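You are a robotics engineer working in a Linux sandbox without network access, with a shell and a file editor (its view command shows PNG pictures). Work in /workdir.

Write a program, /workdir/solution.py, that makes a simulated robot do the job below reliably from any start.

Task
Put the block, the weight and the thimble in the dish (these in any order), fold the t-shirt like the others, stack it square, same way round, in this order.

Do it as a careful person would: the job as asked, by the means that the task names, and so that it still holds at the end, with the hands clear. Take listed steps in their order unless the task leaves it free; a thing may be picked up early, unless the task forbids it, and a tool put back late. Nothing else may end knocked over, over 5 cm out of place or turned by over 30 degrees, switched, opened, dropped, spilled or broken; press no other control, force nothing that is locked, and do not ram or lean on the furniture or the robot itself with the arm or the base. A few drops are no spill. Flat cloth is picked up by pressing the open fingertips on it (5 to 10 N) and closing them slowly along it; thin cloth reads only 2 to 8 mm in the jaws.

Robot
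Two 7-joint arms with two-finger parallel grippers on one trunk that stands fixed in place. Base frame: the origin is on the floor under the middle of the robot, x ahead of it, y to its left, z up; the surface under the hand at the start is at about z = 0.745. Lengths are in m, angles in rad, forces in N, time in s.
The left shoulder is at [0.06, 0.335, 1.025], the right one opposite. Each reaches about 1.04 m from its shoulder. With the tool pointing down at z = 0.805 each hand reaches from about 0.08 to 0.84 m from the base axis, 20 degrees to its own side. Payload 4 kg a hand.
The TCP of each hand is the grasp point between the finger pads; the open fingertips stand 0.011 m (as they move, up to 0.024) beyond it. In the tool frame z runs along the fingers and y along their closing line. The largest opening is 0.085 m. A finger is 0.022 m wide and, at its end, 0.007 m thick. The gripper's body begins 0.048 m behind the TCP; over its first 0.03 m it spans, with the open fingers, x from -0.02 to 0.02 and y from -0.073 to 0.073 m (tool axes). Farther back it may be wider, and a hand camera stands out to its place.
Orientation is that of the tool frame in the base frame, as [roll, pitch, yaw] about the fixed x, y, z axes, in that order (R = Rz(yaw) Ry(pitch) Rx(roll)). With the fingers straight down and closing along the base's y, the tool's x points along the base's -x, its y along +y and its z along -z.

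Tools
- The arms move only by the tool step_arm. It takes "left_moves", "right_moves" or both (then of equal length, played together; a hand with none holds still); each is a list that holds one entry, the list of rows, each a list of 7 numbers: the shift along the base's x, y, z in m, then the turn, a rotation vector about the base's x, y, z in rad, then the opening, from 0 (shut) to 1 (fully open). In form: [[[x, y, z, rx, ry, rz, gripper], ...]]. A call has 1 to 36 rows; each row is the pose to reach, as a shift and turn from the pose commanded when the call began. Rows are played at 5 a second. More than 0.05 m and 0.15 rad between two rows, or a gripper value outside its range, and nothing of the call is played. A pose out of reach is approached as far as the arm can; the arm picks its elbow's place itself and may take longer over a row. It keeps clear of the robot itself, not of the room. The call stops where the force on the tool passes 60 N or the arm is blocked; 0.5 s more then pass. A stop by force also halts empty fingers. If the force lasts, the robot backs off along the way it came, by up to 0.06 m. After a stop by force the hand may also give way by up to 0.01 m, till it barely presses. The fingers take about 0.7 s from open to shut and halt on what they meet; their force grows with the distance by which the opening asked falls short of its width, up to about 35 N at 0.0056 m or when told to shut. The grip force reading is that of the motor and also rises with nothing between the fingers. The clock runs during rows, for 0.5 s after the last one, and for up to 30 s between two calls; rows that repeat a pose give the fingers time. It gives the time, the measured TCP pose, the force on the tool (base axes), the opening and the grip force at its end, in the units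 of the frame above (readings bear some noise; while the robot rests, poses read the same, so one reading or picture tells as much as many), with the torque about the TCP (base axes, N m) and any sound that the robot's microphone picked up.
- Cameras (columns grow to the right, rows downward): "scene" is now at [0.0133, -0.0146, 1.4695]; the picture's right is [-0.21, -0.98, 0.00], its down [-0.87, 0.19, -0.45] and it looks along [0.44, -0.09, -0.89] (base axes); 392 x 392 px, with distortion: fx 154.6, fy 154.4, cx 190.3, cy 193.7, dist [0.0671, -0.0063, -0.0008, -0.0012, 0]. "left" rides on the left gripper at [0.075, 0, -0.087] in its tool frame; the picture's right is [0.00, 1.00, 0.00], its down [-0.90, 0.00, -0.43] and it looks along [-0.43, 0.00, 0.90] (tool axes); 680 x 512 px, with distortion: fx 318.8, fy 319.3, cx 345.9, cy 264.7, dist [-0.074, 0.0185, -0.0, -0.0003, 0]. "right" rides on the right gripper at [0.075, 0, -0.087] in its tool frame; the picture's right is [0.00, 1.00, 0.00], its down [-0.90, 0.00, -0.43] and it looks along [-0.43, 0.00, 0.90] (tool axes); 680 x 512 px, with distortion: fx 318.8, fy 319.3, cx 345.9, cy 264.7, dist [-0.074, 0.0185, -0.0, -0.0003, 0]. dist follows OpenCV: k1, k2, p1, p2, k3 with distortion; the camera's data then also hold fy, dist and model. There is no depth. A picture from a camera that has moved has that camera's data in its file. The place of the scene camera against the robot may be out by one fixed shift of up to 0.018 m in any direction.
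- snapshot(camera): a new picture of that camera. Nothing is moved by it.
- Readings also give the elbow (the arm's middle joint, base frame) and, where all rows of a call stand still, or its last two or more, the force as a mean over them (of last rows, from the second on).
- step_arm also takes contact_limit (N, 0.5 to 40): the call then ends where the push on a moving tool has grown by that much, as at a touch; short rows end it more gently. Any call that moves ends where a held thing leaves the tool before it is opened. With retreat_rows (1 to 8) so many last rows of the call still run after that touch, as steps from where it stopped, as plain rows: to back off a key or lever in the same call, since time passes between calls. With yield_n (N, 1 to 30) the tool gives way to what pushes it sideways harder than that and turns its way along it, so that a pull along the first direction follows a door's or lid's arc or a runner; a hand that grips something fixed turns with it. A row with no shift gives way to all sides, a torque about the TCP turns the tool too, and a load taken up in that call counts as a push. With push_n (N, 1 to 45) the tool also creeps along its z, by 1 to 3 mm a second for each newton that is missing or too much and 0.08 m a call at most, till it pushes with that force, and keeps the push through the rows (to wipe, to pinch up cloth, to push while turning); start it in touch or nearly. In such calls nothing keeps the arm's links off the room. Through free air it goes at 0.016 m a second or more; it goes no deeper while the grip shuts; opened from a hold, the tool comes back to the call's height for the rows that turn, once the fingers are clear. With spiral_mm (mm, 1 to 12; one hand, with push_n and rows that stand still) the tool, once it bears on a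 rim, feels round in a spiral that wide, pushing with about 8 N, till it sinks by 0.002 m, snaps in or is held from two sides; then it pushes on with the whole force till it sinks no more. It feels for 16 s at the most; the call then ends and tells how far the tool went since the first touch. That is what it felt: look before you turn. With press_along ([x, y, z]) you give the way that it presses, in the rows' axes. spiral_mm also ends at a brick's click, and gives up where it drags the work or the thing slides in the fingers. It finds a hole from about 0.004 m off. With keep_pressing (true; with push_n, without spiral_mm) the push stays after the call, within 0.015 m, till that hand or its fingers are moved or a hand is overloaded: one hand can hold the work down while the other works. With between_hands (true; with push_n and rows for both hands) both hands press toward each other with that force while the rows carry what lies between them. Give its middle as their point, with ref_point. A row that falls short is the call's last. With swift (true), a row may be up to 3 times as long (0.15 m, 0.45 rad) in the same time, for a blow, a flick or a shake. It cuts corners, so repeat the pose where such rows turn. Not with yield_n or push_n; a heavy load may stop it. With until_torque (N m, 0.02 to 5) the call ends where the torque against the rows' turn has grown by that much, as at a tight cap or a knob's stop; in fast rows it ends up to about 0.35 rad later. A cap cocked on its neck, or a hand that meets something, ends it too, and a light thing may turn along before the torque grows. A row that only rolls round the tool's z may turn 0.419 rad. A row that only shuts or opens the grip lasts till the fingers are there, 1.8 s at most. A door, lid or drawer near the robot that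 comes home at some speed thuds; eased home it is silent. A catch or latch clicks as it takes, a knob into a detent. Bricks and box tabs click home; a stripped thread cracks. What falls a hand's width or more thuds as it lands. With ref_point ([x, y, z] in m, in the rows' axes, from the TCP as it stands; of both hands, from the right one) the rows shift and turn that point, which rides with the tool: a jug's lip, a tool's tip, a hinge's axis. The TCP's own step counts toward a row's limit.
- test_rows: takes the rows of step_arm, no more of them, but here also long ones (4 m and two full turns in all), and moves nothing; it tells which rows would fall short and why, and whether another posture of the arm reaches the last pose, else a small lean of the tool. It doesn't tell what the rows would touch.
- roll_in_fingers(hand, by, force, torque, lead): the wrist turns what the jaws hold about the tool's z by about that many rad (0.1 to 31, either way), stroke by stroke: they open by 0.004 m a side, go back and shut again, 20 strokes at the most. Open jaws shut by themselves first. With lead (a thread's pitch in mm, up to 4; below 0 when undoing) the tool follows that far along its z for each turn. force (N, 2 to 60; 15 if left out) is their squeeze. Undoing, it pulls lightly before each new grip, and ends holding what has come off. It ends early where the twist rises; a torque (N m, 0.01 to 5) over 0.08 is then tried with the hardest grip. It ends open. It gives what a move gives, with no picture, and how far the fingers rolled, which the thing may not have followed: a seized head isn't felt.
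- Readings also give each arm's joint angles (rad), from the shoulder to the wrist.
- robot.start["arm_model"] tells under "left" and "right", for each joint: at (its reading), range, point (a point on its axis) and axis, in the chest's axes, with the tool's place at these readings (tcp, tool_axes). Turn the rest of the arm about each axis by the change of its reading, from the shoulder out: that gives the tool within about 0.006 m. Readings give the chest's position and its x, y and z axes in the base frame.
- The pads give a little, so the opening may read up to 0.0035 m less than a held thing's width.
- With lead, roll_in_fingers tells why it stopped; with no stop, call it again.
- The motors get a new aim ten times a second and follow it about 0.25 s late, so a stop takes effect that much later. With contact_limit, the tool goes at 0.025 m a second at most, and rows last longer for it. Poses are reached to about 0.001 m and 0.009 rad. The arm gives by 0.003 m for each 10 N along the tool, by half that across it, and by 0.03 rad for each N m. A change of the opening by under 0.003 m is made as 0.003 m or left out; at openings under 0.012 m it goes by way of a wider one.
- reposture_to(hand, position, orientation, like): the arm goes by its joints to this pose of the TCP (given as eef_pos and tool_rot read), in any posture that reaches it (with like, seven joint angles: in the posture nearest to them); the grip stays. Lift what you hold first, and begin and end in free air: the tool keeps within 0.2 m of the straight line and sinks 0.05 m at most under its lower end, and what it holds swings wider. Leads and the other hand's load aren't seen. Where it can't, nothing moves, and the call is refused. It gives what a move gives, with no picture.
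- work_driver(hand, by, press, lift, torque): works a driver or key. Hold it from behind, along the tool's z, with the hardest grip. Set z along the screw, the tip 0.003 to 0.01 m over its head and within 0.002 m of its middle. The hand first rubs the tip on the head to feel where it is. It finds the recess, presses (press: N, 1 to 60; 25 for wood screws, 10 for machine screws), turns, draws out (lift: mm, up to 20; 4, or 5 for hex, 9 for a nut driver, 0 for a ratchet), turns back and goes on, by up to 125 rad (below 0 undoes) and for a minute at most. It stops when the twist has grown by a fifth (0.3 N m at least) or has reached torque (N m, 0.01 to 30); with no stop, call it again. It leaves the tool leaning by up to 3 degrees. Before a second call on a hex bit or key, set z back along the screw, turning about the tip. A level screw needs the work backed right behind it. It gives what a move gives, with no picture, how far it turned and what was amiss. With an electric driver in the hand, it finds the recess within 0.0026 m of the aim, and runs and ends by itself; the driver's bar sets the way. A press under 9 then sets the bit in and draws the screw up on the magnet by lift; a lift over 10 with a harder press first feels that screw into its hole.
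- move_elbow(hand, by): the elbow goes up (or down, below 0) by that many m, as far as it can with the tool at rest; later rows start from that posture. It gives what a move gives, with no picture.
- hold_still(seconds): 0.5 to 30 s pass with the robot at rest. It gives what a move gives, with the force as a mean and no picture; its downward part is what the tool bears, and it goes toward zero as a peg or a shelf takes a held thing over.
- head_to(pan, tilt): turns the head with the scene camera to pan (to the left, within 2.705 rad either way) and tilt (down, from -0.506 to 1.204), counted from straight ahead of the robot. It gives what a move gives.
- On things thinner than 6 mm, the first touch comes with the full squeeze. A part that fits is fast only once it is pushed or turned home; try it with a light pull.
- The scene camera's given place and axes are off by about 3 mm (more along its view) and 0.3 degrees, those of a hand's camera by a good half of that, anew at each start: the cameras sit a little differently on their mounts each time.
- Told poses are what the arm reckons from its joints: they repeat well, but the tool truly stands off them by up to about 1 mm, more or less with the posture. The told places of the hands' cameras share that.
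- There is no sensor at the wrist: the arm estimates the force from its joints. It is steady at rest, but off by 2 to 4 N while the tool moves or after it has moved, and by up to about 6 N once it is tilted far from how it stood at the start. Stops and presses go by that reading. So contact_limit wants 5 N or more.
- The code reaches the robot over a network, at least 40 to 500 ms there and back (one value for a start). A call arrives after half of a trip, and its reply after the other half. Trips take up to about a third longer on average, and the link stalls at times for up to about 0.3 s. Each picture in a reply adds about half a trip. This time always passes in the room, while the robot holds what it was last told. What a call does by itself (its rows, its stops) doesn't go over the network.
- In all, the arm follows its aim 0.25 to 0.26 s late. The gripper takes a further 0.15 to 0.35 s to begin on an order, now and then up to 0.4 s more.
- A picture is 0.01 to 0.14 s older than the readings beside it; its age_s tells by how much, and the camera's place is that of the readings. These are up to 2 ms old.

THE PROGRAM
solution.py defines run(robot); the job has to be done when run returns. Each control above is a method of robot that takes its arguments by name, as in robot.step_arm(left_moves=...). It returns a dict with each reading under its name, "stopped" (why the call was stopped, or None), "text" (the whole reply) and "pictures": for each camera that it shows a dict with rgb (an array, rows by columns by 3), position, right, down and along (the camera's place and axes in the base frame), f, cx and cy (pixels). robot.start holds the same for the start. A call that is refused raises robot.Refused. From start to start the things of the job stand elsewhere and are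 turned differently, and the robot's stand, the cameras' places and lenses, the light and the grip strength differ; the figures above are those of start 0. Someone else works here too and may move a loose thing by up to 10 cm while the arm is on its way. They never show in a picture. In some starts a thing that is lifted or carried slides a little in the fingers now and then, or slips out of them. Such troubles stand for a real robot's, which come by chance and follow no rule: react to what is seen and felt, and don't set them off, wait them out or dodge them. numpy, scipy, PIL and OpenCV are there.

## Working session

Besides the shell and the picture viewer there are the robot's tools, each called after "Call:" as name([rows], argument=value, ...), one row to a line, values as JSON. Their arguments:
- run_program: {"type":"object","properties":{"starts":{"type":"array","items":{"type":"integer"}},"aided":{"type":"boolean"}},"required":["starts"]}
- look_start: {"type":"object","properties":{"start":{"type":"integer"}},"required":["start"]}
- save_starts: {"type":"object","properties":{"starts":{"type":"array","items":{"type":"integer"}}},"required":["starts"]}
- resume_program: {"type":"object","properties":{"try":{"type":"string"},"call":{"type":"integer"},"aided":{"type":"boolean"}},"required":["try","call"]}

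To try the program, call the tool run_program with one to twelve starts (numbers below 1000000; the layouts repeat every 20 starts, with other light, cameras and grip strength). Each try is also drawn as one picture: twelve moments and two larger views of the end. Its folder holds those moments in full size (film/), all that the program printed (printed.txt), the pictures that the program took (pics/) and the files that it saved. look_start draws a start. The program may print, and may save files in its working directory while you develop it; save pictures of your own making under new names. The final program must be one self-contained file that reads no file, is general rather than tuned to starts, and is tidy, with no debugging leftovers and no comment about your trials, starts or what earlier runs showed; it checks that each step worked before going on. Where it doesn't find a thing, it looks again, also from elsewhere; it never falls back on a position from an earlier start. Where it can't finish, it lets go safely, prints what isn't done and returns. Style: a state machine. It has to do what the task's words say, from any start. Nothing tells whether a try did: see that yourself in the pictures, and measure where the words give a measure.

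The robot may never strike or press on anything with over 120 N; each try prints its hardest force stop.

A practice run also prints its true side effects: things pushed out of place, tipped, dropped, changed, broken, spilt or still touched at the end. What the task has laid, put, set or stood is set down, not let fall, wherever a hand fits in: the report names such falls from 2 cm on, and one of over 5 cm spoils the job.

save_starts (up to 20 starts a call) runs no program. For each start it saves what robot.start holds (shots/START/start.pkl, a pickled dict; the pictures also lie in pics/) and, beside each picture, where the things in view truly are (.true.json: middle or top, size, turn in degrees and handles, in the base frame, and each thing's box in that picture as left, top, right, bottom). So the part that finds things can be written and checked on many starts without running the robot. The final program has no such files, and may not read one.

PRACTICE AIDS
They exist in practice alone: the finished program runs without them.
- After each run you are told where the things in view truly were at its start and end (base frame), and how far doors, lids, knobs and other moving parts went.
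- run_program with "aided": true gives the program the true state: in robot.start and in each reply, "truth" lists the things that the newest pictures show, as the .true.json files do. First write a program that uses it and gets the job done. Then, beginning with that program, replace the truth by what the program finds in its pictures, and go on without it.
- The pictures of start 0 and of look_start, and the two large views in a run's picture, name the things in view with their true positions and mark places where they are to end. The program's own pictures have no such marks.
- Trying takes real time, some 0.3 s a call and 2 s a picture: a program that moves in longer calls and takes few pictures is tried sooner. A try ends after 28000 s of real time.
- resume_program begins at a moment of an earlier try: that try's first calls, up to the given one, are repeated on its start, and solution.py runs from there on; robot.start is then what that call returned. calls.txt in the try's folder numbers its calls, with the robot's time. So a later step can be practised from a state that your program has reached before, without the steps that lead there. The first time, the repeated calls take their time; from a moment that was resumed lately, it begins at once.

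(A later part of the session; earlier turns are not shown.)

View /workdir/tmp/a.png

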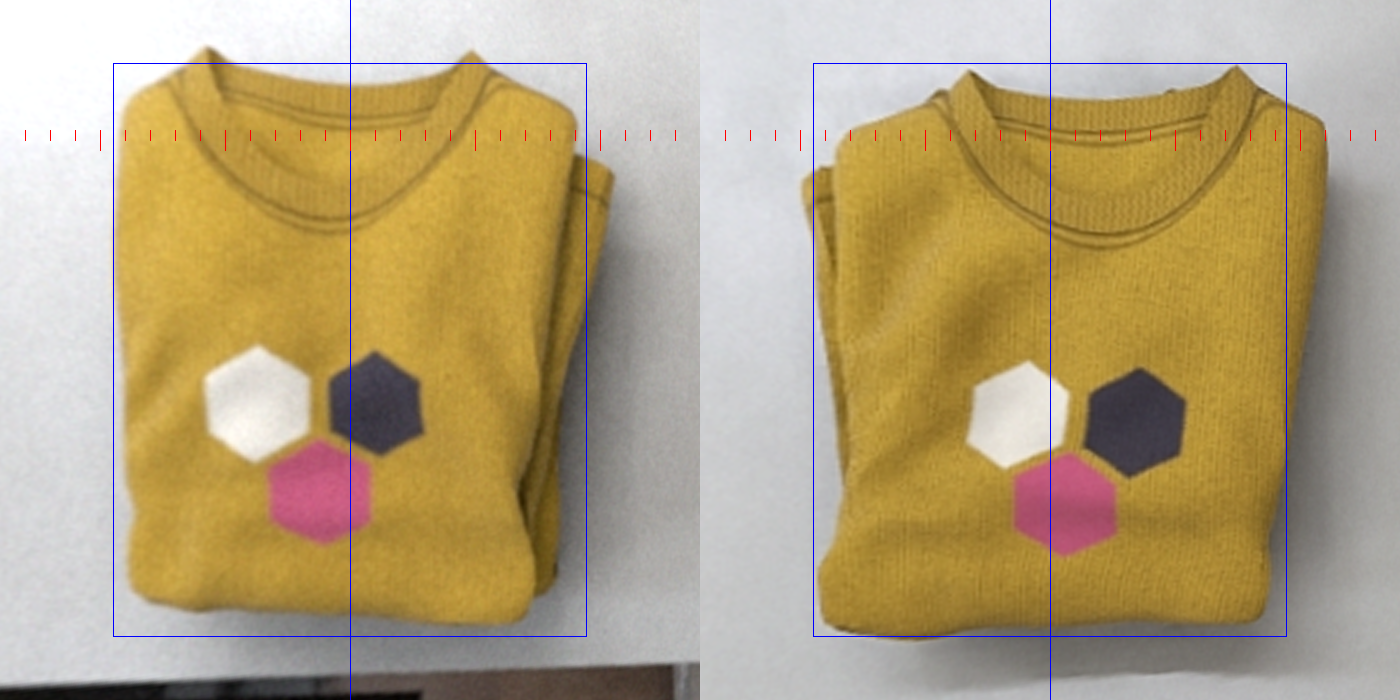

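```bash
cd /workdir && cmp solution.py dev/core_048.py && echo "identical to tested file" && python3 -m py_compile solution.py && wc -l solution.py && grep -nE "open\(|np\.load|imread|imwrite|pickle|truth|\.save\(" solution.py; sed -n 1,40p solution.py
```

```text
identical to tested file
1346 solution.py
"""Clear the t-shirt into the dish, fold it, and stack it on the pile.

The shirt lies face down with its collar away from the robot.  Both sides are
folded in and the hem is brought up to the collar.  The packet is then turned
half round on the table, taken up by its fold with both hands, and drawn over
the pile's far edge, which leaves it face up with the collar away from the robot.

The job is a state machine (class Job):
    ready_arms -> survey -> seek_dish -> clear_thing (once a thing) -> check_dish
    -> fold_left -> shift_shirt -> fold_right -> fold_half
    -> turn_packet -> ease_pile -> stack -> leave_packet -> check_stack

Lengths are in metres and angles in degrees; places are in the base frame.
"""
from collections import Counter
from contextlib import suppress
from dataclasses import dataclass, replace

import cv2
import numpy as np
from scipy.spatial.transform import Rotation

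SIDE = {"left": 1, "right": -1}
OTHER = {"left": "right", "right": "left"}
SHOULDER = {hand: np.array([0.06, 0.335 * sign, 1.025]) for hand, sign in SIDE.items()}
TIP_BEYOND_TCP = 0.024
TIP_BEYOND_WRIST = 0.333
WRIST_NEAR, WRIST_FAR = 0.285, 0.718     # comfortable distances of a wrist from its shoulder
SHOULDER_ROOM = 0.21                     # and from the other one, seen from above
MOST_STRAIN = 0.011
PLAIN_POSTURE = [-0.3, 0.5, -0.8, 1.45, 0.35, 1.35, 2.5]     # joint angles (rad) with room to all sides
OPEN = 0.085
FINGER_WIDTH = 0.022
FINGERS_DOWN = Rotation.from_matrix(np.diag([-1.0, 1.0, -1.0]))

TABLE = 0.745
CLOTH = TABLE + 0.004
RIM = TABLE + 0.02
RIM_WIDTH = 0.006
PILE_TOP = TABLE + 0.042
```

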